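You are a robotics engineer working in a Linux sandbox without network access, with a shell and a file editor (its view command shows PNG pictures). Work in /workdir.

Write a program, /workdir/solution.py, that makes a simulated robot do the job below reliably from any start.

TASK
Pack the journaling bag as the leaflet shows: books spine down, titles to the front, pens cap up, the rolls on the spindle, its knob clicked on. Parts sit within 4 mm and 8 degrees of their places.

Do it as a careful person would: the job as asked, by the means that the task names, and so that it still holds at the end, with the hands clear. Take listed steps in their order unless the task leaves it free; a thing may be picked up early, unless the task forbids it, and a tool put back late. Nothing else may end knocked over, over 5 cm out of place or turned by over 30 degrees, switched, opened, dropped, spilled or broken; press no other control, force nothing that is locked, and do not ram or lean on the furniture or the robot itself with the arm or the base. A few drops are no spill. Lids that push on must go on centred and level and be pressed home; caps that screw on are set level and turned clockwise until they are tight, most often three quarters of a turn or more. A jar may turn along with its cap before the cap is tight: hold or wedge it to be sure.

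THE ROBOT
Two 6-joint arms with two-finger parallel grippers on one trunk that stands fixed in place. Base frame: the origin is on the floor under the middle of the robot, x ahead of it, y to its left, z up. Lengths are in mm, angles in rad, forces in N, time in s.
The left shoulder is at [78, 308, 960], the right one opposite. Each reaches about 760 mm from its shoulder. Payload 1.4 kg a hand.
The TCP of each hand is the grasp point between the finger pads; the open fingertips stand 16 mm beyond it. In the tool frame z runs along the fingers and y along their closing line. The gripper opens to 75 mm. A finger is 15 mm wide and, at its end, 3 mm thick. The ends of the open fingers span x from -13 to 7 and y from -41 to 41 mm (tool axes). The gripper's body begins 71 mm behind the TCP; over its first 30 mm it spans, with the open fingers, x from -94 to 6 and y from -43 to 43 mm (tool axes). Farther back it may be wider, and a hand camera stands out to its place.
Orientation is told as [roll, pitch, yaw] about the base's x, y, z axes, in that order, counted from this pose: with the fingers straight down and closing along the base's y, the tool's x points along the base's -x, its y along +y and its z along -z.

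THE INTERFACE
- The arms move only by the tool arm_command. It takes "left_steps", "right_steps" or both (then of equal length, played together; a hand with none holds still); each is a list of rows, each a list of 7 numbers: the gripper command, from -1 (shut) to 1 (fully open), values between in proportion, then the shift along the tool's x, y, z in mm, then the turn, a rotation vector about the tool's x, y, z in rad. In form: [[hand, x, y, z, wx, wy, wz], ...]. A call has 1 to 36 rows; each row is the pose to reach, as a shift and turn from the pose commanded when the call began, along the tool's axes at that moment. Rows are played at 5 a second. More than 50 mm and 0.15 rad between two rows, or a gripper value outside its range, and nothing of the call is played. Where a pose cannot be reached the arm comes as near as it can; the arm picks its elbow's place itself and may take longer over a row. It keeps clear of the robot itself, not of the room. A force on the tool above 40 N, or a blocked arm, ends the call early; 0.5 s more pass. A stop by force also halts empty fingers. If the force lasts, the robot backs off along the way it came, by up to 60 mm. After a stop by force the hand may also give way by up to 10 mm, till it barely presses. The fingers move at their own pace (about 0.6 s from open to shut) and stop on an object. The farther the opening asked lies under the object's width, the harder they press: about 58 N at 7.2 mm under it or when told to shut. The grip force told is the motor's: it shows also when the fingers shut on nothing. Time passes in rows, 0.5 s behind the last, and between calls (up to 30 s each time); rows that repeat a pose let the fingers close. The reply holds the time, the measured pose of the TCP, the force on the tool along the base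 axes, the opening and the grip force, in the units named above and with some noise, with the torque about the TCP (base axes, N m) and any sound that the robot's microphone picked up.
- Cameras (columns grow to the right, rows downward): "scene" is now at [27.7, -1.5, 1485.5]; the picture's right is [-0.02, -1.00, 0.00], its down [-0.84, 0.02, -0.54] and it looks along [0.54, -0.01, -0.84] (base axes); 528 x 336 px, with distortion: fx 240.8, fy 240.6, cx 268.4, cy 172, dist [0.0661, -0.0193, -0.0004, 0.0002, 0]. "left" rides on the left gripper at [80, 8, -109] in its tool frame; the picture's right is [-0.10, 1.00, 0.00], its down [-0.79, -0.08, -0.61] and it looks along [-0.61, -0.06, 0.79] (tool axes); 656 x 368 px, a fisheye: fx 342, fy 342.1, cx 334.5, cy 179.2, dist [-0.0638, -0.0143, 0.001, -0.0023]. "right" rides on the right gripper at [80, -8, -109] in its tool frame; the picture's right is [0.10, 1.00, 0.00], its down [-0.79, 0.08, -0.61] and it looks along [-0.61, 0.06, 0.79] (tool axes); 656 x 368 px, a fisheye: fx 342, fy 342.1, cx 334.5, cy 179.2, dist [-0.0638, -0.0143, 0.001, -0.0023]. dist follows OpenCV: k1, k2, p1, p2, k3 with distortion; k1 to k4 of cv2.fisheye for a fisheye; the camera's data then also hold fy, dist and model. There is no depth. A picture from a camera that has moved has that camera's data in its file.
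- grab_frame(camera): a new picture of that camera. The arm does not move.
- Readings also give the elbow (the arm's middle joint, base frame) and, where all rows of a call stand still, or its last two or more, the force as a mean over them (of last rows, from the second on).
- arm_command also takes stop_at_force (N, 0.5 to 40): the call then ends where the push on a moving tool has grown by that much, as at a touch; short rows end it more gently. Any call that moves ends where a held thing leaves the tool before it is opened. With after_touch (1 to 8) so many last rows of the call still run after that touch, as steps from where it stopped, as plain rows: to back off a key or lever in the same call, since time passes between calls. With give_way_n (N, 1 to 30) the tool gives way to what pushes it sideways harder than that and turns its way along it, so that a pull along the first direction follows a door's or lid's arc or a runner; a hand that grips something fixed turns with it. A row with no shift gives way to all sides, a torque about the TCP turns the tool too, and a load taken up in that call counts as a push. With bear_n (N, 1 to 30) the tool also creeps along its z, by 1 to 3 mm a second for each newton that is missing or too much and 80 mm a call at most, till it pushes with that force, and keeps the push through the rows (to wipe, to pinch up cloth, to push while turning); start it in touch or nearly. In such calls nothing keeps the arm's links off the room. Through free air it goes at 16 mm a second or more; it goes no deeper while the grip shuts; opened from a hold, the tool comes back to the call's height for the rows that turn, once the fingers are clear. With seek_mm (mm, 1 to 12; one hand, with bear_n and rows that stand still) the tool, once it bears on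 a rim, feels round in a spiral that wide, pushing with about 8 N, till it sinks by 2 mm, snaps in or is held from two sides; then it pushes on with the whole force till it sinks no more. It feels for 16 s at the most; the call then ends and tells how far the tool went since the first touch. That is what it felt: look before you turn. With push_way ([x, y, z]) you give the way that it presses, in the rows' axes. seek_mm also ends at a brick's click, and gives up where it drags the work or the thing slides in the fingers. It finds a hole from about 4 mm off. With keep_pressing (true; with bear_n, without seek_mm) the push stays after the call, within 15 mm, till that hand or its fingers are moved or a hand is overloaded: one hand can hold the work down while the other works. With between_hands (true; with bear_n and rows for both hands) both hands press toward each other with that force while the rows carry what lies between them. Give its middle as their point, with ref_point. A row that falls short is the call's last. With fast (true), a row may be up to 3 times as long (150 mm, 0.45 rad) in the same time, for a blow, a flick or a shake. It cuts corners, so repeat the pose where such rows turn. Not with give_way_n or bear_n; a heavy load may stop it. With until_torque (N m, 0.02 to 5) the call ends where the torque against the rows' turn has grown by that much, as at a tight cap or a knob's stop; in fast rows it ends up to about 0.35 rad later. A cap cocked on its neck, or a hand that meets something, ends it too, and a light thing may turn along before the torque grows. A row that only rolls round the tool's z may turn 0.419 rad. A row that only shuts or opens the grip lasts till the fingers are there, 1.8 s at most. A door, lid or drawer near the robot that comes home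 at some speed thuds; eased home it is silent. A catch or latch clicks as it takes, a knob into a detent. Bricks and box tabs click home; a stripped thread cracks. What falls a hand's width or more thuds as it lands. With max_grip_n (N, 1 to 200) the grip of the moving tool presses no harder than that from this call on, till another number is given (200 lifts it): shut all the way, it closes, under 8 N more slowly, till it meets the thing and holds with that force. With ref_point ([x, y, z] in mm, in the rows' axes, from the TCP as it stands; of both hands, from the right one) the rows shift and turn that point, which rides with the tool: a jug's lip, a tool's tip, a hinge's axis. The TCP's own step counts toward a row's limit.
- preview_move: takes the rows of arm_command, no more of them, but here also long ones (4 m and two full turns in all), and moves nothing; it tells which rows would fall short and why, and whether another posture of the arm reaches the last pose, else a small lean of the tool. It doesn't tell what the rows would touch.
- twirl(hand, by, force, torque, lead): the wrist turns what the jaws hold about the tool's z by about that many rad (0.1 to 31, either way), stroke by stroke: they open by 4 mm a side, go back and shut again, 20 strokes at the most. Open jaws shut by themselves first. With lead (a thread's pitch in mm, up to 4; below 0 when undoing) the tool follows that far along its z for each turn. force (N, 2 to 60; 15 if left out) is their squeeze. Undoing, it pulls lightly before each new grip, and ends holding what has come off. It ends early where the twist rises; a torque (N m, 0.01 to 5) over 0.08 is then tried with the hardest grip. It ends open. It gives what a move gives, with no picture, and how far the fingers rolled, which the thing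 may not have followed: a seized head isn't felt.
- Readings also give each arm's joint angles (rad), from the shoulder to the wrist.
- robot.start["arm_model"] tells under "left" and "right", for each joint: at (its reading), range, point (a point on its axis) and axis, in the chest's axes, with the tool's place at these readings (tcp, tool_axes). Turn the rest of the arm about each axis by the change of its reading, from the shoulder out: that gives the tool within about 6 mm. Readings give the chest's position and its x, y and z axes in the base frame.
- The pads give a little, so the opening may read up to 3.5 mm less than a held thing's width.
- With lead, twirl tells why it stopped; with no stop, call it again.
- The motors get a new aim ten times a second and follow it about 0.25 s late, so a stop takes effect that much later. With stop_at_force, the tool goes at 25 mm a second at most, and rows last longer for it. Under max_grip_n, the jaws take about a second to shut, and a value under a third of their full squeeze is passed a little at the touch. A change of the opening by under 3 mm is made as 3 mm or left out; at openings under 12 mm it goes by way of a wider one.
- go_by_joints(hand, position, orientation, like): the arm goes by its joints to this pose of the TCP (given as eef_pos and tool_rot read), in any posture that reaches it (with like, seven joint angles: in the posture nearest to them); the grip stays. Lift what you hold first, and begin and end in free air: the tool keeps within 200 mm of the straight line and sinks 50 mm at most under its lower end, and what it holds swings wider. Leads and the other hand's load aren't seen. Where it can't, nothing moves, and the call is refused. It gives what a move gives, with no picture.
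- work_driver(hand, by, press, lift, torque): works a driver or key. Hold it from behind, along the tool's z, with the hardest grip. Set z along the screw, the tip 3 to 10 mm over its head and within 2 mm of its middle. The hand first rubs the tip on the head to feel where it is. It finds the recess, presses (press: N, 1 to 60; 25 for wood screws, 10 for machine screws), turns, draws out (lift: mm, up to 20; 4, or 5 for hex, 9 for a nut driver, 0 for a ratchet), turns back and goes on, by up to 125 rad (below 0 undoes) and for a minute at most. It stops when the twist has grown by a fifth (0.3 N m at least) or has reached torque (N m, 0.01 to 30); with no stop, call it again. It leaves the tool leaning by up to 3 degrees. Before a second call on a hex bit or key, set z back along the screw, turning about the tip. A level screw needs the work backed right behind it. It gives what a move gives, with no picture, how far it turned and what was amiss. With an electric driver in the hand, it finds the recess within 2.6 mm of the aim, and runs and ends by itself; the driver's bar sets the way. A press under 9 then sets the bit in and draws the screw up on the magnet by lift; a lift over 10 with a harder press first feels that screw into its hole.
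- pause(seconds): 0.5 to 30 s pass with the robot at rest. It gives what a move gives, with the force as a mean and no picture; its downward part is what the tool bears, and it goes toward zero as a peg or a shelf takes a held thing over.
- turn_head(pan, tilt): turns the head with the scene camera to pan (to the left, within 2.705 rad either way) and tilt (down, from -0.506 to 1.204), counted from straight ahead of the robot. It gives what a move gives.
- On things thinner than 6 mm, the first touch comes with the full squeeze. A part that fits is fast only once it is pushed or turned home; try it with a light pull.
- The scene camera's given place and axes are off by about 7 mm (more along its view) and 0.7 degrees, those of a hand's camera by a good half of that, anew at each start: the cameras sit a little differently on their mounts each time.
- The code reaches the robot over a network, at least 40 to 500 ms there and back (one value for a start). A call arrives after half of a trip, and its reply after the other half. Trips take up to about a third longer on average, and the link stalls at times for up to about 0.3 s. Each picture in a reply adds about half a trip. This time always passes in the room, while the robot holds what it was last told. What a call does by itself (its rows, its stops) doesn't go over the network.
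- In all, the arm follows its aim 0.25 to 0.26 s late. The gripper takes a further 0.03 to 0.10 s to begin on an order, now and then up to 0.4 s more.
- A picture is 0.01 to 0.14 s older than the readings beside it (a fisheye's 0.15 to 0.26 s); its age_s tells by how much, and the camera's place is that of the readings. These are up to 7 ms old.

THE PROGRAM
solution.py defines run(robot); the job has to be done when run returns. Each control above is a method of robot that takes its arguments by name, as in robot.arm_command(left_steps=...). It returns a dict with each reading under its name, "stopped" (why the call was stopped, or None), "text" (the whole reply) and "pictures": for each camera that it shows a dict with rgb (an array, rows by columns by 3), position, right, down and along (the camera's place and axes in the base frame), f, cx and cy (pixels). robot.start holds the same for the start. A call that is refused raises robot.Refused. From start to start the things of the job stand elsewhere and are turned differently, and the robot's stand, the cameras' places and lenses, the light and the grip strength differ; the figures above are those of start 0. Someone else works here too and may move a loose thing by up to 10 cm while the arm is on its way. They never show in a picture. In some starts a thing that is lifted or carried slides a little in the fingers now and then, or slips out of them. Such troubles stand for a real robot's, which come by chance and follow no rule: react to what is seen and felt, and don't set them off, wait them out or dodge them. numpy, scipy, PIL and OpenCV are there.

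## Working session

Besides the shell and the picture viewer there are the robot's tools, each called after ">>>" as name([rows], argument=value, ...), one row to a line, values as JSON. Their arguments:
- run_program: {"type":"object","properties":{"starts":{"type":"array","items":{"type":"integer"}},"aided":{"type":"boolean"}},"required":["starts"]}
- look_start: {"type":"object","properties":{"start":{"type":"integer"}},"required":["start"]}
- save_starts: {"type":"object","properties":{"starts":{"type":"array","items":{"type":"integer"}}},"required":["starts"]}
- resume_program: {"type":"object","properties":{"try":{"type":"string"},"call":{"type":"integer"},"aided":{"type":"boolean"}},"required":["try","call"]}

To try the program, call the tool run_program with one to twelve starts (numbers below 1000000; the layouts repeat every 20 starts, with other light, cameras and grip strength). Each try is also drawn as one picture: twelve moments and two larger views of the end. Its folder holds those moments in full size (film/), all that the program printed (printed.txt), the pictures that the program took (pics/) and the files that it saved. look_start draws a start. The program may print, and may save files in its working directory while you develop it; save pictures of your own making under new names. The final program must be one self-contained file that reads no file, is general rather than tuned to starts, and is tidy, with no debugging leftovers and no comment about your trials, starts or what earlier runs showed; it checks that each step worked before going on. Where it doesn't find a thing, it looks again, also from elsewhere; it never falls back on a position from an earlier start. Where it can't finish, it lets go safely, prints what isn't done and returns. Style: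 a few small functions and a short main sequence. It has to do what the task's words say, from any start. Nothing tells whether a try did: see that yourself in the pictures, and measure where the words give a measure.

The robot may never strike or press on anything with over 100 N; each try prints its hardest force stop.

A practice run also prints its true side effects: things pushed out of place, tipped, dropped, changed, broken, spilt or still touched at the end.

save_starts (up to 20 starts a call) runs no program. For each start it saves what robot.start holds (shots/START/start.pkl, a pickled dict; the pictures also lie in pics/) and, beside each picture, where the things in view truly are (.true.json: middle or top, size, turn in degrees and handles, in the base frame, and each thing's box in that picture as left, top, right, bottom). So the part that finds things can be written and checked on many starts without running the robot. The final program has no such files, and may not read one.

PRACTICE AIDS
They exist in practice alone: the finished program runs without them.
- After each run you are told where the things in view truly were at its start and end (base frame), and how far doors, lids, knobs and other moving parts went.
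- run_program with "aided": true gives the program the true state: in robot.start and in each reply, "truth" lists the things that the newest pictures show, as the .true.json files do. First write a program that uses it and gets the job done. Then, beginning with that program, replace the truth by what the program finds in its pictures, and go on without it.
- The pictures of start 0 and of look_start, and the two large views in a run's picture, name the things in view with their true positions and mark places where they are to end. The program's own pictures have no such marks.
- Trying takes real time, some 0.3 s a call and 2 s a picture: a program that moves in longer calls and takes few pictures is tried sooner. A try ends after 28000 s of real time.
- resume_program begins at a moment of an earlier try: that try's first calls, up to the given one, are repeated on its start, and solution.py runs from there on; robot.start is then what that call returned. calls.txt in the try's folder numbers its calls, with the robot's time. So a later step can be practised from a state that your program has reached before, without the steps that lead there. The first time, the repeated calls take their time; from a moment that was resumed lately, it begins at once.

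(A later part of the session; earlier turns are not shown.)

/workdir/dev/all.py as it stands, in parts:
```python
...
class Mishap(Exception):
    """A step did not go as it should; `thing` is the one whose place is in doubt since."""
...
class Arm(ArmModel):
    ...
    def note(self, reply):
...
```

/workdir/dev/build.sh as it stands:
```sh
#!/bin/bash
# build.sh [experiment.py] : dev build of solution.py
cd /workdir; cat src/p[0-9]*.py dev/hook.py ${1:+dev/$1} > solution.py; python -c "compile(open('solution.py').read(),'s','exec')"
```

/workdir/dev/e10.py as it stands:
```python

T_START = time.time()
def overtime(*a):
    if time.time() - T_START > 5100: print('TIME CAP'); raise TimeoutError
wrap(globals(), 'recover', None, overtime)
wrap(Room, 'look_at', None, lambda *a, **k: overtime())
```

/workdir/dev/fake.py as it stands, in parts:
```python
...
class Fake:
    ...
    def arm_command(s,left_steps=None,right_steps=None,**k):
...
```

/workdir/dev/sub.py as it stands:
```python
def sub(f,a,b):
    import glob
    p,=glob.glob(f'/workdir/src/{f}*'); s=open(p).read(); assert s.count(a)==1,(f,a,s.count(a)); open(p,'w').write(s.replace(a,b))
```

```bash
cd /workdir/dev && export OMP_NUM_THREADS=1 OPENBLAS_NUM_THREADS=1 && python - <<'E'
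from sub import sub
sub('p6',"""            self.note(self.robot.arm_command(**{self.name + '_steps': steps.tolist()}, **options))
""","""            try:
                self.note(self.robot.arm_command(**{self.name + '_steps': steps.tolist()}, **options))
            except self.robot.Refused as refusal:
                raise Mishap(f'a move was refused ({refusal})') from refusal
""")
E
cd /workdir; cat dev/hook.py; cat dev/t15.py; (time python dev/t15.py 3) 2>&1 | tail -30
```

```text
# ================================================================ development hook
import pickle, time, traceback, sys, os
np.set_printoptions(suppress=True, linewidth=170, precision=1)
LOG = []; REAL = {}; SHOTS = []; LASTFIT = []; STATE = {}
NOTES = open('notes.txt', 'w') if 'run_path' in __name__ else sys.stdout
def say(*a): print(f'[{len(LOG)}]', *a, flush=True, file=NOTES)
class Spy:
    def __init__(s, robot): s.r, s.start, s.Refused = robot, robot.start, robot.Refused
    def __getattr__(s, name):
        if name.startswith('__'): raise AttributeError(name)
        def call(**kw):
            t0 = time.time(); r = getattr(s.r, name)(**kw); REAL[name] = REAL.get(name, 0) + time.time() - t0
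            slim = dict(r)
            if 'pictures' in r: slim['pictures'] = {k: {**p, 'rgb': None} for k, p in r['pictures'].items()}
            LOG.append((name, kw, slim)); s.last = r
            for line in r.get('text', '').split('\n'):
                if any(w in line.lower() for w in ('sound', 'click', 'thud', 'heard', 'microphone', 'left the', 'slip', 'leant')): say('TEXT', line[:200])
            if r.get('stopped'): say('STOPPED', r['stopped'])
            return r
        return call
    def __reduce__(s): return (int, (0,))
def wrap(owner, name, after=None, before=None):
    old = getattr(owner, name) if not isinstance(owner, dict) else owner[name]
    def new(*a, **k):
        if before: before(*a, **k)
        r = old(*a, **k)
        if after: after(r, *a, **k)
        return r
    setattr(owner, name, new) if not isinstance(owner, dict) else owner.__setitem__(name, new)
wrap(Room, 'fit', lambda fit, *a: LASTFIT.append(fit))
def after_track(ok, room, view, camera, thing):
    if not SHOTS or SHOTS[-1]['call'] != len(LOG): SHOTS.append(dict(call=len(LOG), fits={}))
    s = SHOTS[-1]; fit = LASTFIT[0] if len(LASTFIT) == 1 or LASTFIT[-1].quality < LASTFIT[0].quality else LASTFIT[-1]
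    s['fits'][thing.name] = (fit.quality, fit.length, max([f.step for f in LASTFIT if f.quality > 0.9 * fit.quality] or [fit.step], key=np.linalg.norm), LASTFIT[0].quality); LASTFIT.clear()
    s['camera'] = camera.pose; s['poses'] = {t.name: t.pose for t in room.known()}; s['arms'] = [(a.side, a.opening, a.pose) for a in room.arms]
wrap(Room, 'track', after_track)
def fits(named=()): return ' '.join(f"{n[:6]}:{f'{q0:.2f}>' if q > q0 * 1.07 else ''}{q:.2f}/{l:.0f}/{np.linalg.norm(st[:3]):.1f}" for n, (q, l, st, q0) in SHOTS[-1]['fits'].items() if l > 60 or n in named)
wrap(Room, 'look', lambda r, room, arm, *p: say('  look', arm.name[0], fits([t.name for t in p])))
wrap(globals(), 'appraise', lambda r, views, shape, pose, scene: r[0] > 0.25 and say('  appraise', len(views), f'{shape.radius:.0f} {r[0]:.2f}', r[1][:2, 3]))
wrap(globals(), 'retrace', lambda r, views, shape, pose: r[0] > 0.25 and say('  retrace', len(views), f'{r[0]:.2f}', r[1][:2, 3]))
wrap(Room, 'find_parts', lambda r, room, parts, views, *a: [say('found' if t.found else 'MISSING', t.name, t.pose[:2, 3], np.degrees(heading(t.pose)).round()) for t in parts])
wrap(globals(), 'plan_move', lambda p, room, part, place: say('PLAN', part.name, p.arm.name, f'{p.cost:.1f} w{p.width:.0f}', p.grip[:3, 3], p.grip[:3, 2], p.place.carrier, p.place.pose[:2, 3]))
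wrap(globals(), 'take', lambda r, room, part, plan, *a: say('taken', f'{plan.arm.opening:.1f}', step_of(inverse(plan.grip) @ inverse(part.local)) * (1, 1, 1, 57, 57, 57)))
def offs(i): s = step_of(inverse(i.mouth) @ i.part.pose); return f'xyz {s[:3]} deg {np.degrees(s[3:])} F {i.arm.force}'
wrap(Insertion, '__init__', lambda r, i, *a: say('insertion', f'cost {i.cost:.1f} gap {i.gap}'))
ENTRIES = []
def state(i): return np.r_[step_of(inverse(i.mouth) @ i.part.pose), i.arm.force]
wrap(Insertion, 'hover', lambda r, i, lean, landing: (say('   hover', landing, np.degrees(lean), offs(i)), ENTRIES[-1].update(lean=lean, landing=landing, steps=[state(i)], joints=i.arm.joints, local=i.part.local, mouth=i.mouth, side=i.arm.side)))
wrap(Insertion, 'push', lambda r, i, lean, stages, *a, **k: (say('   push', np.array(stages[-1], float), offs(i)), ENTRIES[-1].setdefault('steps', []).append(state(i))))
wrap(Insertion, 'enter', lambda r, i: (say('ENTER', i.part.name, r), ENTRIES[-1].update(ok=r)), lambda i: ENTRIES.append(dict(name=i.part.name, carrier=i.carrier.name, call=len(LOG), P=(LEAN, SET_BACK, BEAR, *DRAW[1]))))
wrap(Insertion, 'sink', lambda r, i: say('SINK', i.part.name, r, offs(i)))
wrap(Insertion, 'click', lambda r, i: say('CLICK', r, offs(i)))
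wrap(globals(), 'slide', lambda r, arm, pose, height, pace, touching=False: touching and say('   slide', height, f'{(arm.pose - pose)[:3, 3]}', arm.force))
wrap(globals(), 'recover', None, lambda room, m: say('MISHAP', m))
def after_pack(ok, room, part):
    e = step_of(inverse(places()[part.name].pose) @ part.local); say('PACKED' if ok else 'FAILED', part.name, e[:3], np.degrees(e[3:5])); dump()
wrap(globals(), 'pack', after_pack, lambda room, part: (say('=====', part.name), checkpoint(room)))
wrap(globals(), 'sameness', lambda r, *a: say(f'  sameness {r:.3f}'))
def register():
    import types
    m = types.ModuleType('<run_path>'); m.__dict__.update(globals()); sys.modules['<run_path>'] = m
def checkpoint(room):
    if 'run_path' in __name__:
        register(); keep = room.clutter.points, {n: (t.shape, t.free_shape) for n, t in room.things.items()}; room.clutter.points = None
        for t in room.things.values(): t.shape = t.free_shape = None
        pickle.dump(room, open(f'ck_{len(LOG)}.pkl', 'wb')); room.clutter.points = keep[0]
        for n, t in room.things.items(): t.shape, t.free_shape = keep[1][n]
def restore(robot, folder, call):
    register(); room = pickle.load(open(f'/workdir/runs/{folder}/ck_{call}.pkl', 'rb'))
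    room.robot = robot; LOG.extend([None] * call); room.clutter.points = Clutter().points
    shapes = {'leaflet': leaflet_shape(), 'bag': bag_shape(), 'rack': rack_shape(), 'block': block_shape()} | part_shapes()
    for n, t in room.things.items(): t.shape = t.free_shape = shapes[n]
    for a in room.arms: a.robot = robot
    return room
def dump():
    if 'run_path' in __name__: pickle.dump(dict(start={k: v for k, v in STATE['start'].items() if k != 'pictures'}, log=LOG, shots=SHOTS, entries=ENTRIES), open('log.pkl', 'wb'))
_run = run
def run(robot):
    spy = Spy(robot); t0 = time.time(); STATE['start'] = robot.start
    try: globals().get('experiment', _run)(spy)
    except BaseException: print("CRASH"); traceback.print_exc(file=NOTES)
    print(f'end real {time.time() - t0:.0f}s cpu {time.process_time():.0f}s rss {__import__("resource").getrusage(0).ru_maxrss // 1000}', {k: round(v) for k, v in REAL.items()})
    dump()
# offline: the whole job on a kinematic robot with perfect sight
from t14 import *
import types
room,f=setup(DIRS[int(sys.argv[1])]); t0=time.time()
def look(arm,*parts): return types.SimpleNamespace(shown=list(room.things.values()),missed=[])
room.look=look; Insertion.click=lambda s: True
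_take=lib.take
def take(room,part,plan): f.width=plan.width-2; _take(room,part,plan)
lib.take=take
for name in places():
    print(name,pack(room,room.things[name]),f.calls,f.rows,f'{time.time()-t0:.0f}',flush=True)
ticket album True 13 141 2
pocket diary True 25 258 3
sketchbook True 37 374 5
travel journal True 49 489 7
teal roll True 62 621 9
cream roll True 74 751 10
black roll True 85 860 11
knob True 96 1019 12
eraser True 109 1178 13
correction roller True 121 1293 14
peg stamp True 133 1417 18
ink pad True 145 1546 20
paste stick True 157 1687 23
ruler True 169 1809 24
red pen True 181 1955 27
orange pen True 194 2127 31
green pen True 206 2273 34
blue pen True 218 2456 38
purple pen True 230 2602 41

real	0m43.567s
user	0m42.982s
sys	0m0.280s
```

```bash
cd /workdir; dev/build.sh e10.py; rm -rf /tmp/src_023; cp -r src /tmp/src_023; ls runs | tail -3
```

```text
022_start77
022_start78
022_start79
```

>>> run_program(starts=[80,81,82,83,84,85,86,87,88,89])

```text
start 80: the program ran to its end; ended at 1141 s after 484 calls; force stops 0; side effects: none; picture: runs/023_start80/film.png
truly, at the start (base frame, mm): journaling bag middle [530.0, -145.0, 805.0], turned -90.0 degrees; ticket album middle [462.0, 110.0, 796.0], turned -95.0 degrees; pocket diary middle [499.0, 106.0, 802.0], turned -95.0 degrees; sketchbook middle [537.0, 103.0, 808.0], turned -95.0 degrees; travel journal middle [575.0, 100.0, 816.0], turned -95.0 degrees; felt pen middle [509.0, -382.0, 823.0], turned -92.0 degrees; felt pen middle [557.0, -331.0, 823.0], turned -92.0 degrees; felt pen middle [462.0, -432.0, 823.0], turned -92.0 degrees; felt pen middle [555.0, -383.0, 823.0], turned -92.0 degrees; felt pen middle [508.0, -434.0, 823.0], turned -92.0 degrees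; short ruler middle [515.0, -330.0, 831.0], turned -92.0 degrees; paste stick middle [463.0, -380.0, 810.0], turned -92.0 degrees; sleeved eraser middle [419.0, -327.0, 798.0], turned -92.0 degrees; correction roller middle [397.0, -137.0, 786.0], turned 100.0 degrees; peg stamp middle [615.0, -437.0, 780.0], turned 148.0 degrees; small ink pad middle [502.0, -504.0, 777.0], turned 123.0 degrees
truly, at the end (base frame, mm): journaling bag middle [529.0, -145.0, 805.0], turned -90.0 degrees; ticket album middle [527.0, -101.0, 805.0], turned -90.0 degrees; pocket diary middle [545.0, -100.0, 811.0], turned -90.0 degrees; sketchbook middle [564.0, -100.0, 817.0], turned -90.0 degrees; travel journal middle [587.0, -101.0, 825.0], turned -90.0 degrees; felt pen middle [499.0, -35.0, 827.0], turned -75.0 degrees; felt pen middle [500.0, -65.0, 827.0], turned 90.0 degrees; felt pen middle [500.0, -95.0, 827.0], turned 104.0 degrees; felt pen middle [500.0, -125.0, 827.0], turned -150.0 degrees; felt pen middle [502.0, -156.0, 827.0], turned 17.0 degrees; short ruler middle [498.0, -197.0, 835.0], turned -90.0 degrees; paste stick middle [508.0, -247.0, 812.0], turned -45.0 degrees; sleeved eraser middle [473.0, -47.0, 813.0], turned -90.0 degrees; correction roller middle [474.0, -106.0, 819.0], turned 90.0 degrees; peg stamp middle [475.0, -167.0, 813.0], turned -90.0 degrees; small ink pad middle [474.0, -232.0, 814.0], turned 90.0 degrees
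Trying again: the right arm is held up.
The bag is packed.
end real 3204s cpu 209s rss 372 {'go_by_joints': 2, 'arm_command': 2349, 'turn_head': 4, 'grab_frame': 493}

start 81: the program ran to its end; ended at 1088 s after 427 calls; force stops 0; side effects: none; picture: runs/023_start81/film.png
truly, at the start (base frame, mm): journaling bag middle [524.0, -32.0, 805.0], turned -91.0 degrees; ticket album middle [464.0, 230.0, 796.0], turned -91.0 degrees; pocket diary middle [502.0, 230.0, 802.0], turned -91.0 degrees; sketchbook middle [540.0, 229.0, 808.0], turned -91.0 degrees; travel journal middle [578.0, 228.0, 816.0], turned -91.0 degrees; felt pen middle [494.0, -283.0, 823.0], turned -87.0 degrees; felt pen middle [537.0, -229.0, 823.0], turned -87.0 degrees; felt pen middle [451.0, -337.0, 823.0], turned -87.0 degrees; felt pen middle [540.0, -280.0, 823.0], turned -87.0 degrees; felt pen middle [496.0, -335.0, 823.0], turned -87.0 degrees; short ruler middle [495.0, -231.0, 831.0], turned -87.0 degrees; paste stick middle [448.0, -285.0, 810.0], turned -87.0 degrees; sleeved eraser middle [399.0, -236.0, 798.0], turned -87.0 degrees; correction roller middle [517.0, -381.0, 786.0], turned 46.0 degrees; peg stamp middle [379.0, -130.0, 780.0], turned -25.0 degrees; small ink pad middle [459.0, -404.0, 777.0], turned 174.0 degrees
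truly, at the end (base frame, mm): journaling bag middle [523.0, -32.0, 805.0], turned -91.0 degrees; ticket album middle [524.0, 13.0, 805.0], turned -91.0 degrees; pocket diary middle [541.0, 14.0, 811.0], turned -91.0 degrees; sketchbook middle [561.0, 11.0, 817.0], turned -91.0 degrees; travel journal middle [582.0, 13.0, 825.0], turned -91.0 degrees; felt pen middle [496.0, 78.0, 827.0], turned -61.0 degrees; felt pen middle [496.0, 49.0, 827.0], turned -1.0 degrees; felt pen middle [495.0, 19.0, 827.0], turned -16.0 degrees; felt pen middle [496.0, -11.0, 827.0], turned -31.0 degrees; felt pen middle [495.0, -40.0, 827.0], turned -1.0 degrees; short ruler middle [497.0, -82.0, 835.0], turned -91.0 degrees; paste stick middle [499.0, -134.0, 812.0], turned -46.0 degrees; sleeved eraser middle [471.0, 69.0, 813.0], turned -90.0 degrees; correction roller middle [469.0, 8.0, 819.0], turned 89.0 degrees; peg stamp middle [468.0, -54.0, 813.0], turned -91.0 degrees; small ink pad middle [467.0, -118.0, 814.0], turned 89.0 degrees
The bag is packed.
end real 3164s cpu 204s rss 378 {'go_by_joints': 12, 'arm_command': 2149, 'turn_head': 3, 'grab_frame': 495}

start 82: the program ran to its end; ended at 1116 s after 401 calls; force stops 0; side effects: none; picture: runs/023_start82/film.png
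truly, at the start (base frame, mm): journaling bag middle [396.0, -40.0, 805.0], turned -95.0 degrees; ticket album middle [330.0, 213.0, 796.0], turned -83.0 degrees; pocket diary middle [368.0, 217.0, 802.0], turned -83.0 degrees; sketchbook middle [405.0, 222.0, 808.0], turned -83.0 degrees; travel journal middle [443.0, 227.0, 816.0], turned -83.0 degrees; felt pen middle [414.0, -294.0, 823.0], turned -94.0 degrees; felt pen middle [464.0, -245.0, 823.0], turned -94.0 degrees; felt pen middle [365.0, -343.0, 823.0], turned -94.0 degrees; felt pen middle [460.0, -297.0, 823.0], turned -94.0 degrees; felt pen middle [411.0, -346.0, 823.0], turned -94.0 degrees; short ruler middle [421.0, -243.0, 831.0], turned -94.0 degrees; paste stick middle [368.0, -291.0, 810.0], turned -94.0 degrees; sleeved eraser middle [326.0, -237.0, 798.0], turned -94.0 degrees; correction roller middle [342.0, -409.0, 786.0], turned 4.0 degrees; peg stamp middle [529.0, -19.0, 780.0], turned 14.0 degrees; small ink pad middle [282.0, -366.0, 777.0], turned 61.0 degrees
truly, at the end (base frame, mm): journaling bag middle [396.0, -41.0, 805.0], turned -95.0 degrees; ticket album middle [400.0, 5.0, 805.0], turned -95.0 degrees; pocket diary middle [416.0, 3.0, 811.0], turned -96.0 degrees; sketchbook middle [436.0, 2.0, 817.0], turned -96.0 degrees; travel journal middle [457.0, -2.0, 825.0], turned -96.0 degrees; felt pen middle [378.0, 72.0, 827.0], turned -80.0 degrees; felt pen middle [375.0, 43.0, 827.0], turned 115.0 degrees; felt pen middle [372.0, 13.0, 827.0], turned -36.0 degrees; felt pen middle [369.0, -17.0, 827.0], turned 130.0 degrees; felt pen middle [366.0, -47.0, 827.0], turned -5.0 degrees; short ruler middle [365.0, -91.0, 835.0], turned -95.0 degrees; paste stick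 middle [365.0, -142.0, 812.0], turned -110.0 degrees; sleeved eraser middle [350.0, 64.0, 813.0], turned -96.0 degrees; correction roller middle [346.0, 3.0, 819.0], turned 85.0 degrees; peg stamp middle [340.0, -58.0, 813.0], turned 85.0 degrees; small ink pad middle [333.0, -121.0, 814.0], turned 85.0 degrees
The bag is packed.
end real 3053s cpu 178s rss 339 {'go_by_joints': 3, 'arm_command': 2060, 'turn_head': 4, 'grab_frame': 513}

start 83: the program ran to its end; ended at 1098 s after 412 calls; force stops 0; side effects: none; picture: runs/023_start83/film.png
truly, at the start (base frame, mm): journaling bag middle [380.0, 5.0, 805.0], turned -90.0 degrees; ticket album middle [365.0, 275.0, 796.0], turned -99.0 degrees; pocket diary middle [402.0, 269.0, 802.0], turned -99.0 degrees; sketchbook middle [440.0, 263.0, 808.0], turned -99.0 degrees; travel journal middle [477.0, 257.0, 816.0], turned -99.0 degrees; felt pen middle [403.0, -233.0, 823.0], turned -86.0 degrees; felt pen middle [445.0, -178.0, 823.0], turned -86.0 degrees; felt pen middle [360.0, -288.0, 823.0], turned -86.0 degrees; felt pen middle [448.0, -230.0, 823.0], turned -86.0 degrees; felt pen middle [406.0, -285.0, 823.0], turned -86.0 degrees; short ruler middle [403.0, -181.0, 831.0], turned -86.0 degrees; paste stick middle [357.0, -236.0, 810.0], turned -86.0 degrees; sleeved eraser middle [307.0, -187.0, 798.0], turned -86.0 degrees; correction roller middle [231.0, -92.0, 786.0], turned 128.0 degrees; peg stamp middle [486.0, -40.0, 780.0], turned 25.0 degrees; small ink pad middle [400.0, -360.0, 777.0], turned -98.0 degrees
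truly, at the end (base frame, mm): journaling bag middle [381.0, 5.0, 805.0], turned -90.0 degrees; ticket album middle [380.0, 52.0, 805.0], turned -90.0 degrees; pocket diary middle [397.0, 52.0, 811.0], turned -90.0 degrees; sketchbook middle [418.0, 52.0, 817.0], turned -90.0 degrees; travel journal middle [440.0, 52.0, 825.0], turned -90.0 degrees; felt pen middle [353.0, 116.0, 827.0], turned -76.0 degrees; felt pen middle [353.0, 87.0, 827.0], turned 105.0 degrees; felt pen middle [353.0, 57.0, 827.0], turned -46.0 degrees; felt pen middle [353.0, 27.0, 827.0], turned 135.0 degrees; felt pen middle [352.0, -4.0, 827.0], turned 0.0 degrees; short ruler middle [354.0, -46.0, 835.0], turned -90.0 degrees; paste stick middle [360.0, -96.0, 812.0], turned -105.0 degrees; sleeved eraser middle [326.0, 105.0, 813.0], turned -90.0 degrees; correction roller middle [326.0, 45.0, 819.0], turned 90.0 degrees; peg stamp middle [327.0, -15.0, 813.0], turned 90.0 degrees; small ink pad middle [325.0, -81.0, 814.0], turned -90.0 degrees
Trying again: the ink pad is not where it was.
The bag is packed.
end real 3033s cpu 195s rss 374 {'go_by_joints': 3, 'arm_command': 2080, 'turn_head': 4, 'grab_frame': 507}

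start 84: the program ran to its end; ended at 1149 s after 449 calls; force stops 0; side effects: none; picture: runs/023_start84/film.png
truly, at the start (base frame, mm): journaling bag middle [504.0, -7.0, 805.0], turned -76.0 degrees; ticket album middle [384.0, 269.0, 796.0], turned -96.0 degrees; pocket diary middle [422.0, 265.0, 802.0], turned -96.0 degrees; sketchbook middle [460.0, 260.0, 808.0], turned -96.0 degrees; travel journal middle [498.0, 256.0, 816.0], turned -96.0 degrees; felt pen middle [486.0, -266.0, 823.0], turned -80.0 degrees; felt pen middle [523.0, -206.0, 823.0], turned -80.0 degrees; felt pen middle [450.0, -325.0, 823.0], turned -80.0 degrees; felt pen middle [532.0, -258.0, 823.0], turned -80.0 degrees; felt pen middle [495.0, -317.0, 823.0], turned -80.0 degrees; short ruler middle [481.0, -214.0, 831.0], turned -80.0 degrees; paste stick middle [441.0, -273.0, 810.0], turned -80.0 degrees; sleeved eraser middle [387.0, -230.0, 798.0], turned -80.0 degrees; correction roller middle [340.0, -195.0, 786.0], turned -56.0 degrees; peg stamp middle [334.0, -112.0, 780.0], turned 51.0 degrees; small ink pad middle [325.0, -250.0, 777.0], turned 80.0 degrees
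truly, at the end (base frame, mm): journaling bag middle [504.0, -7.0, 805.0], turned -76.0 degrees; ticket album middle [493.0, 37.0, 805.0], turned -77.0 degrees; pocket diary middle [508.0, 40.0, 811.0], turned -76.0 degrees; sketchbook middle [527.0, 47.0, 817.0], turned -77.0 degrees; travel journal middle [548.0, 49.0, 825.0], turned -76.0 degrees; felt pen middle [450.0, 94.0, 827.0], turned -47.0 degrees; felt pen middle [457.0, 66.0, 827.0], turned 89.0 degrees; felt pen middle [464.0, 36.0, 827.0], turned 103.0 degrees; felt pen middle [473.0, 6.0, 827.0], turned -61.0 degrees; felt pen middle [479.0, -24.0, 827.0], turned 29.0 degrees; short ruler middle [486.0, -66.0, 835.0], turned -76.0 degrees; paste stick middle [507.0, -111.0, 812.0], turned -31.0 degrees; sleeved eraser middle [429.0, 77.0, 813.0], turned -77.0 degrees; correction roller middle [441.0, 18.0, 819.0], turned -77.0 degrees; peg stamp middle [456.0, -42.0, 813.0], turned 13.0 degrees; small ink pad middle [470.0, -104.0, 814.0], turned 103.0 degrees
Trying again: the knob is not where it was.
The bag is packed.
end real 3316s cpu 209s rss 369 {'go_by_joints': 7, 'arm_command': 2335, 'turn_head': 4, 'grab_frame': 513}

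start 85: the program ran to its end; ended at 1138 s after 425 calls; force stops 0; side effects: none; picture: runs/023_start85/film.png
truly, at the start (base frame, mm): journaling bag middle [384.0, -46.0, 805.0], turned -90.0 degrees; ticket album middle [270.0, 216.0, 796.0], turned -85.0 degrees; pocket diary middle [308.0, 220.0, 802.0], turned -85.0 degrees; sketchbook middle [346.0, 224.0, 808.0], turned -85.0 degrees; travel journal middle [383.0, 227.0, 816.0], turned -85.0 degrees; felt pen middle [373.0, -295.0, 823.0], turned -90.0 degrees; felt pen middle [419.0, -243.0, 823.0], turned -90.0 degrees; felt pen middle [327.0, -347.0, 823.0], turned -90.0 degrees; felt pen middle [419.0, -295.0, 823.0], turned -90.0 degrees; felt pen middle [373.0, -347.0, 823.0], turned -90.0 degrees; short ruler middle [376.0, -243.0, 831.0], turned -90.0 degrees; paste stick middle [327.0, -295.0, 810.0], turned -90.0 degrees; sleeved eraser middle [281.0, -243.0, 798.0], turned -90.0 degrees; correction roller middle [279.0, -183.0, 786.0], turned -117.0 degrees; peg stamp middle [256.0, -391.0, 780.0], turned -157.0 degrees; small ink pad middle [505.0, -248.0, 777.0], turned 136.0 degrees
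truly, at the end (base frame, mm): journaling bag middle [385.0, -45.0, 805.0], turned -90.0 degrees; ticket album middle [385.0, 1.0, 805.0], turned -90.0 degrees; pocket diary middle [402.0, 1.0, 811.0], turned -90.0 degrees; sketchbook middle [420.0, 0.0, 817.0], turned -90.0 degrees; travel journal middle [442.0, 0.0, 825.0], turned -90.0 degrees; felt pen middle [357.0, 66.0, 827.0], turned -90.0 degrees; felt pen middle [356.0, 35.0, 827.0], turned 119.0 degrees; felt pen middle [356.0, 5.0, 827.0], turned -30.0 degrees; felt pen middle [356.0, -25.0, 827.0], turned 135.0 degrees; felt pen middle [356.0, -56.0, 827.0], turned 15.0 degrees; short ruler middle [355.0, -99.0, 835.0], turned -90.0 degrees; paste stick middle [365.0, -149.0, 812.0], turned -104.0 degrees; sleeved eraser middle [330.0, 55.0, 813.0], turned -90.0 degrees; correction roller middle [330.0, -7.0, 819.0], turned -90.0 degrees; peg stamp middle [331.0, -67.0, 813.0], turned -90.0 degrees; small ink pad middle [330.0, -132.0, 814.0], turned 90.0 degrees
Trying again: the bag is not where it was.
Trying again: the bag is not where it was.
The bag is packed.
end real 3284s cpu 203s rss 342 {'go_by_joints': 3, 'arm_command': 2259, 'turn_head': 9, 'grab_frame': 541}

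start 86: the program ran to its end; ended at 1213 s after 478 calls; force stops 0; side effects: none; picture: runs/023_start86/film.png
truly, at the start (base frame, mm): journaling bag middle [434.0, -43.0, 805.0], turned -89.0 degrees; ticket album middle [334.0, 214.0, 796.0], turned -87.0 degrees; pocket diary middle [372.0, 216.0, 802.0], turned -87.0 degrees; sketchbook middle [410.0, 218.0, 808.0], turned -87.0 degrees; travel journal middle [448.0, 220.0, 816.0], turned -87.0 degrees; felt pen middle [410.0, -282.0, 823.0], turned -87.0 degrees; felt pen middle [453.0, -228.0, 823.0], turned -87.0 degrees; felt pen middle [366.0, -336.0, 823.0], turned -87.0 degrees; felt pen middle [456.0, -280.0, 823.0], turned -87.0 degrees; felt pen middle [412.0, -334.0, 823.0], turned -87.0 degrees; short ruler middle [411.0, -230.0, 831.0], turned -87.0 degrees; paste stick middle [364.0, -284.0, 810.0], turned -87.0 degrees; sleeved eraser middle [316.0, -234.0, 798.0], turned -87.0 degrees; correction roller middle [310.0, -157.0, 786.0], turned 5.0 degrees; peg stamp middle [529.0, -209.0, 780.0], turned 113.0 degrees; small ink pad middle [351.0, -407.0, 777.0], turned 168.0 degrees
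truly, at the end (base frame, mm): journaling bag middle [435.0, -42.0, 805.0], turned -89.0 degrees; ticket album middle [434.0, 5.0, 805.0], turned -89.0 degrees; pocket diary middle [450.0, 5.0, 811.0], turned -89.0 degrees; sketchbook middle [470.0, 5.0, 817.0], turned -89.0 degrees; travel journal middle [491.0, 5.0, 825.0], turned -89.0 degrees; felt pen middle [405.0, 69.0, 827.0], turned -59.0 degrees; felt pen middle [405.0, 39.0, 827.0], turned 106.0 degrees; felt pen middle [406.0, 9.0, 827.0], turned -44.0 degrees; felt pen middle [406.0, -21.0, 827.0], turned 136.0 degrees; felt pen middle [408.0, -53.0, 827.0], turned 16.0 degrees; short ruler middle [406.0, -95.0, 835.0], turned -89.0 degrees; paste stick middle [416.0, -144.0, 812.0], turned -103.0 degrees; sleeved eraser middle [378.0, 56.0, 813.0], turned -89.0 degrees; correction roller middle [380.0, -4.0, 819.0], turned -90.0 degrees; peg stamp middle [380.0, -65.0, 813.0], turned -179.0 degrees; small ink pad middle [382.0, -129.0, 814.0], turned 91.0 degrees
Trying again: the cream roll is not where it was.
Trying again: the bag is not where it was.
The bag is packed.
end real 3387s cpu 210s rss 348 {'go_by_joints': 2, 'arm_command': 2336, 'turn_head': 5, 'grab_frame': 550}

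start 87: the program ran to its end; ended at 1286 s after 474 calls; force stops 0; side effects: none; picture: runs/023_start87/film.png
truly, at the start (base frame, mm): journaling bag middle [476.0, -162.0, 805.0], turned -90.0 degrees; ticket album middle [476.0, 109.0, 796.0], turned -90.0 degrees; pocket diary middle [514.0, 109.0, 802.0], turned -90.0 degrees; sketchbook middle [552.0, 109.0, 808.0], turned -90.0 degrees; travel journal middle [590.0, 109.0, 816.0], turned -90.0 degrees; felt pen middle [523.0, -395.0, 823.0], turned -90.0 degrees; felt pen middle [569.0, -343.0, 823.0], turned -90.0 degrees; felt pen middle [477.0, -447.0, 823.0], turned -90.0 degrees; felt pen middle [569.0, -395.0, 823.0], turned -90.0 degrees; felt pen middle [523.0, -447.0, 823.0], turned -90.0 degrees; short ruler middle [526.0, -343.0, 831.0], turned -90.0 degrees; paste stick middle [477.0, -395.0, 810.0], turned -90.0 degrees; sleeved eraser middle [431.0, -343.0, 798.0], turned -90.0 degrees; correction roller middle [664.0, -257.0, 786.0], turned 177.0 degrees; peg stamp middle [610.0, -344.0, 780.0], turned -19.0 degrees; small ink pad middle [384.0, -489.0, 777.0], turned -132.0 degrees
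truly, at the end (base frame, mm): journaling bag middle [474.0, -161.0, 805.0], turned -89.0 degrees; ticket album middle [472.0, -114.0, 805.0], turned -89.0 degrees; pocket diary middle [489.0, -117.0, 811.0], turned -89.0 degrees; sketchbook middle [511.0, -118.0, 817.0], turned -89.0 degrees; travel journal middle [530.0, -116.0, 825.0], turned -89.0 degrees; felt pen middle [444.0, -53.0, 827.0], turned -89.0 degrees; felt pen middle [445.0, -81.0, 827.0], turned 91.0 degrees; felt pen middle [445.0, -110.0, 827.0], turned -44.0 degrees; felt pen middle [446.0, -141.0, 827.0], turned -150.0 degrees; felt pen middle [446.0, -173.0, 827.0], turned 16.0 degrees; short ruler middle [445.0, -215.0, 835.0], turned -89.0 degrees; paste stick middle [454.0, -263.0, 812.0], turned -75.0 degrees; sleeved eraser middle [418.0, -63.0, 813.0], turned -89.0 degrees; correction roller middle [419.0, -123.0, 819.0], turned -89.0 degrees; peg stamp middle [419.0, -185.0, 813.0], turned -89.0 degrees; small ink pad middle [421.0, -248.0, 814.0], turned -90.0 degrees
Trying again: the travel journal has slipped out.
The bag is packed.
end real 3264s cpu 201s rss 363 {'go_by_joints': 5, 'arm_command': 2264, 'turn_head': 3, 'grab_frame': 570}

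start 88: the program ran to its end; ended at 1719 s after 603 calls; force stops 0; side effects: none; picture: runs/023_start88/film.png
truly, at the start (base frame, mm): journaling bag middle [473.0, -152.0, 805.0], turned -85.0 degrees; ticket album middle [322.0, 126.0, 796.0], turned -99.0 degrees; pocket diary middle [359.0, 121.0, 802.0], turned -99.0 degrees; sketchbook middle [397.0, 115.0, 808.0], turned -99.0 degrees; travel journal middle [435.0, 109.0, 816.0], turned -99.0 degrees; felt pen middle [423.0, -395.0, 823.0], turned -90.0 degrees; felt pen middle [469.0, -343.0, 823.0], turned -90.0 degrees; felt pen middle [377.0, -447.0, 823.0], turned -90.0 degrees; felt pen middle [469.0, -395.0, 823.0], turned -90.0 degrees; felt pen middle [423.0, -447.0, 823.0], turned -90.0 degrees; short ruler middle [426.0, -343.0, 831.0], turned -90.0 degrees; paste stick middle [377.0, -395.0, 810.0], turned -90.0 degrees; sleeved eraser middle [331.0, -343.0, 798.0], turned -90.0 degrees; correction roller middle [518.0, -350.0, 786.0], turned 40.0 degrees; peg stamp middle [274.0, -250.0, 780.0], turned 133.0 degrees; small ink pad middle [284.0, -514.0, 777.0], turned 160.0 degrees
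truly, at the end (base frame, mm): journaling bag middle [473.0, -154.0, 805.0], turned -84.0 degrees; ticket album middle [469.0, -111.0, 805.0], turned -84.0 degrees; pocket diary middle [485.0, -109.0, 811.0], turned -84.0 degrees; sketchbook middle [504.0, -107.0, 817.0], turned -84.0 degrees; travel journal middle [525.0, -103.0, 825.0], turned -84.0 degrees; felt pen middle [433.0, -47.0, 827.0], turned -85.0 degrees; felt pen middle [437.0, -76.0, 827.0], turned 110.0 degrees; felt pen middle [440.0, -106.0, 827.0], turned -40.0 degrees; felt pen middle [444.0, -136.0, 827.0], turned 156.0 degrees; felt pen middle [447.0, -167.0, 827.0], turned -160.0 degrees; short ruler middle [451.0, -208.0, 835.0], turned -84.0 degrees; paste stick middle [462.0, -259.0, 812.0], turned -69.0 degrees; sleeved eraser middle [409.0, -61.0, 813.0], turned -84.0 degrees; correction roller middle [414.0, -120.0, 819.0], turned 96.0 degrees; peg stamp middle [421.0, -181.0, 813.0], turned 96.0 degrees; small ink pad middle [427.0, -246.0, 814.0], turned -84.0 degrees
Trying again: the knob does not go in.
Trying again: the left arm was stopped.
Trying again: the grip on the knob has failed.
Trying again: the knob has slipped out.
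The bag is packed.
end real 4597s cpu 212s rss 370 {'go_by_joints': 26, 'arm_command': 3491, 'turn_head': 7, 'grab_frame': 598}

start 89: the program ran to its end; ended at 1114 s after 451 calls; force stops 0; side effects: none; picture: runs/023_start89/film.png
truly, at the start (base frame, mm): journaling bag middle [406.0, 57.0, 805.0], turned -92.0 degrees; ticket album middle [326.0, 303.0, 796.0], turned -87.0 degrees; pocket diary middle [364.0, 306.0, 802.0], turned -87.0 degrees; sketchbook middle [402.0, 308.0, 808.0], turned -87.0 degrees; travel journal middle [440.0, 310.0, 816.0], turned -87.0 degrees; felt pen middle [409.0, -182.0, 823.0], turned -93.0 degrees; felt pen middle [457.0, -132.0, 823.0], turned -93.0 degrees; felt pen middle [360.0, -231.0, 823.0], turned -93.0 degrees; felt pen middle [455.0, -184.0, 823.0], turned -93.0 degrees; felt pen middle [406.0, -234.0, 823.0], turned -93.0 degrees; short ruler middle [415.0, -130.0, 831.0], turned -93.0 degrees; paste stick middle [363.0, -179.0, 810.0], turned -93.0 degrees; sleeved eraser middle [319.0, -125.0, 798.0], turned -93.0 degrees; correction roller middle [552.0, 51.0, 786.0], turned 146.0 degrees; peg stamp middle [529.0, -111.0, 780.0], turned -10.0 degrees; small ink pad middle [557.0, -68.0, 777.0], turned 84.0 degrees
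truly, at the end (base frame, mm): journaling bag middle [406.0, 57.0, 805.0], turned -92.0 degrees; ticket album middle [407.0, 103.0, 805.0], turned -93.0 degrees; pocket diary middle [424.0, 103.0, 811.0], turned -92.0 degrees; sketchbook middle [444.0, 101.0, 817.0], turned -92.0 degrees; travel journal middle [464.0, 100.0, 825.0], turned -92.0 degrees; felt pen middle [383.0, 168.0, 827.0], turned -32.0 degrees; felt pen middle [380.0, 138.0, 827.0], turned -92.0 degrees; felt pen middle [379.0, 109.0, 827.0], turned 88.0 degrees; felt pen middle [379.0, 79.0, 827.0], turned -17.0 degrees; felt pen middle [378.0, 47.0, 827.0], turned -33.0 degrees; short ruler middle [373.0, 5.0, 835.0], turned -92.0 degrees; paste stick middle [381.0, -44.0, 812.0], turned -123.0 degrees; sleeved eraser middle [355.0, 160.0, 813.0], turned -92.0 degrees; correction roller middle [353.0, 100.0, 819.0], turned 88.0 degrees; peg stamp middle [350.0, 36.0, 813.0], turned -93.0 degrees; small ink pad middle [349.0, -26.0, 814.0], turned 88.0 degrees
Trying again: the teal roll has slipped out.
Trying again: the ink pad is not where it was.
The bag is packed.
end real 3256s cpu 192s rss 347 {'go_by_joints': 4, 'arm_command': 2236, 'turn_head': 3, 'grab_frame': 550}
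```

```bash
cd /workdir; for s in 80 81 82 83 84 85 86 87 88 89; do echo "--- $s"; grep -E "MISHAP|STOPPED|TEXT|CLICK|MISSING|ENTER.*False|SINK.*False|FAILED" runs/023_start$s/notes.txt | cut -c1-190; done; ls runs/023_start88/film
```

```text
--- 80
[270] TEXT heard: snap
[271] CLICK True xyz [-1.6 -1.4 -8.2] deg [-0.3  0.1  0.1] F [-0.1  0.5 -1.2]
[330] MISHAP the right arm is held up
--- 81
[203] STOPPED stopped in row 12 (left hand): the arm was blocked; the commanded pose is now the measured one
[207] CLICK False xyz [-0.3  0.3 -9.2] deg [ 0.4 -0.1 -0.1] F [ 0.3 -0.3  3.7]
[214] TEXT heard: snap
[214] STOPPED stopped in row 12 (left hand): the arm was blocked; the commanded pose is now the measured one
[216] CLICK True xyz [ -0.6  -0.1 -10.2] deg [0.1 0.1 0. ] F [1.  1.2 4.4]
[279] TEXT the right forearm leant on something, up to 4 N
[281] TEXT the right forearm leant on something, up to 4 N
--- 82
[195] TEXT heard: snap
[196] CLICK True xyz [-0.9 -1.9 -9.7] deg [-0.3 -0.1 -0.1] F [ 1.5 -0.9 -2.1]
--- 83
[200] TEXT heard: snap
[201] CLICK True xyz [  1.7   1.9 -10.1] deg [ 0.5  0.3 -0.2] F [ 2.8 -2.5 -1. ]
[263] MISHAP the ink pad is not where it was
--- 84
[197] MISHAP the knob is not where it was
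[235] TEXT heard: snap
[235] STOPPED stopped in row 12 (left hand): the arm was blocked; the commanded pose is now the measured one
[237] CLICK True xyz [-1.8 -0.4 -9.9] deg [-0.1  0.2  0.1] F [-3.6  4.   0. ]
[254] ENTER eraser False
--- 85
[203] TEXT heard: snap
[204] CLICK True xyz [  0.4   0.3 -10.3] deg [0.  0.4 0.5] F [ 0.8 -2.  -2.4]
[343] MISHAP the bag is not where it was
[370] MISHAP the bag is not where it was
--- 86
[124] ENTER travel journal False
[133] ENTER travel journal False
[139] ENTER travel journal False
[169] MISHAP the cream roll is not where it was
[231] MISHAP the bag is not where it was
[247] TEXT heard: snap
[248] CLICK True xyz [ 0.8  1.1 -8.8] deg [ 0.1 -0.   0.1] F [ 2.3 -1.8 -0.4]
[376] ENTER ruler False
--- 87
[127] TEXT stopped in row 7 (left hand): the held thing left the tool; the commanded pose is now the measured one
[127] STOPPED stopped in row 7 (left hand): the held thing left the tool; the commanded pose is now the measured one
[128] MISHAP the travel journal has slipped out
[261] TEXT heard: snap
[262] CLICK True xyz [-2.7 -2.  -9.7] deg [-0.3 -0.2  0.1] F [-2.   0.9 -1.1]
--- 88
[238] STOPPED stopped in row 14 (left hand): the arm was blocked; the commanded pose is now the measured one
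[242] CLICK False xyz [ 2.  -6.1 -0.6] deg [-2.9 -2.3  0. ] F [ 1.9 -1.5  3.1]
[249] STOPPED stopped in row 14 (left hand): the arm was blocked; the commanded pose is now the measured one
[253] CLICK False xyz [ 3.7 -4.3 -0.4] deg [-2.9 -2.1 -0.1] F [ 0.9 -0.7  2.4]
[260] STOPPED stopped in row 14 (left hand): the arm was blocked; the commanded pose is now the measured one
[264] CLICK False xyz [ 0.6 -5.2 -0.9] deg [-2.3 -1.4 -0.1] F [-3.2  3.4  1.4]
[270] ENTER knob False
[277] STOPPED stopped in row 14 (left hand): the arm was blocked; the commanded pose is now the measured one
[281] CLICK False xyz [ 3.5 -3.5 -1.3] deg [-1.5 -1.   0.1] F [ 0.9 -1.5  3.6]
[287] ENTER knob False
[288] MISHAP the knob does not go in
[304] STOPPED stopped in row 15 (left hand): the arm was blocked; the commanded pose is now the measured one
[307] STOPPED stopped in row 15 (left hand): the arm was blocked; the commanded pose is now the measured one
[308] MISHAP the left arm was stopped
[327] MISHAP the grip on the knob has failed
[354] ENTER knob False
[360] ENTER knob False
[366] ENTER knob False
[372] ENTER knob False
[378] ENTER knob False
[385] ENTER knob False
[386] TEXT stopped in row 5 (right hand): the held thing left the tool; the commanded pose is now the measured one
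[386] STOPPED stopped in row 5 (right hand): the held thing left the tool; the commanded pose is now the measured one
[387] MISHAP the knob has slipped out
[400] MISSING knob [419.7 167.3] -8.0
--- 89
[137] TEXT stopped in row 8 (left hand): the held thing left the tool; the commanded pose is now the measured one
[137] STOPPED stopped in row 8 (left hand): the held thing left the tool; the commanded pose is now the measured one
[138] MISHAP the teal roll has slipped out
[222] ENTER knob False
[228] ENTER knob False
[236] TEXT heard: snap
[237] CLICK True xyz [-1.5 -2.3 -6.4] deg [0.1 0.4 0.1] F [ 3.3 -2.7  1.7]
[299] MISHAP the ink pad is not where it was
00_0s.png
01_48s.png
02_110s.png
03_166s.png
04_270s.png
05_419s.png
06_584s.png
07_898s.png
08_1053s.png
09_1240s.png
10_1532s.png
11_1719s.png
```

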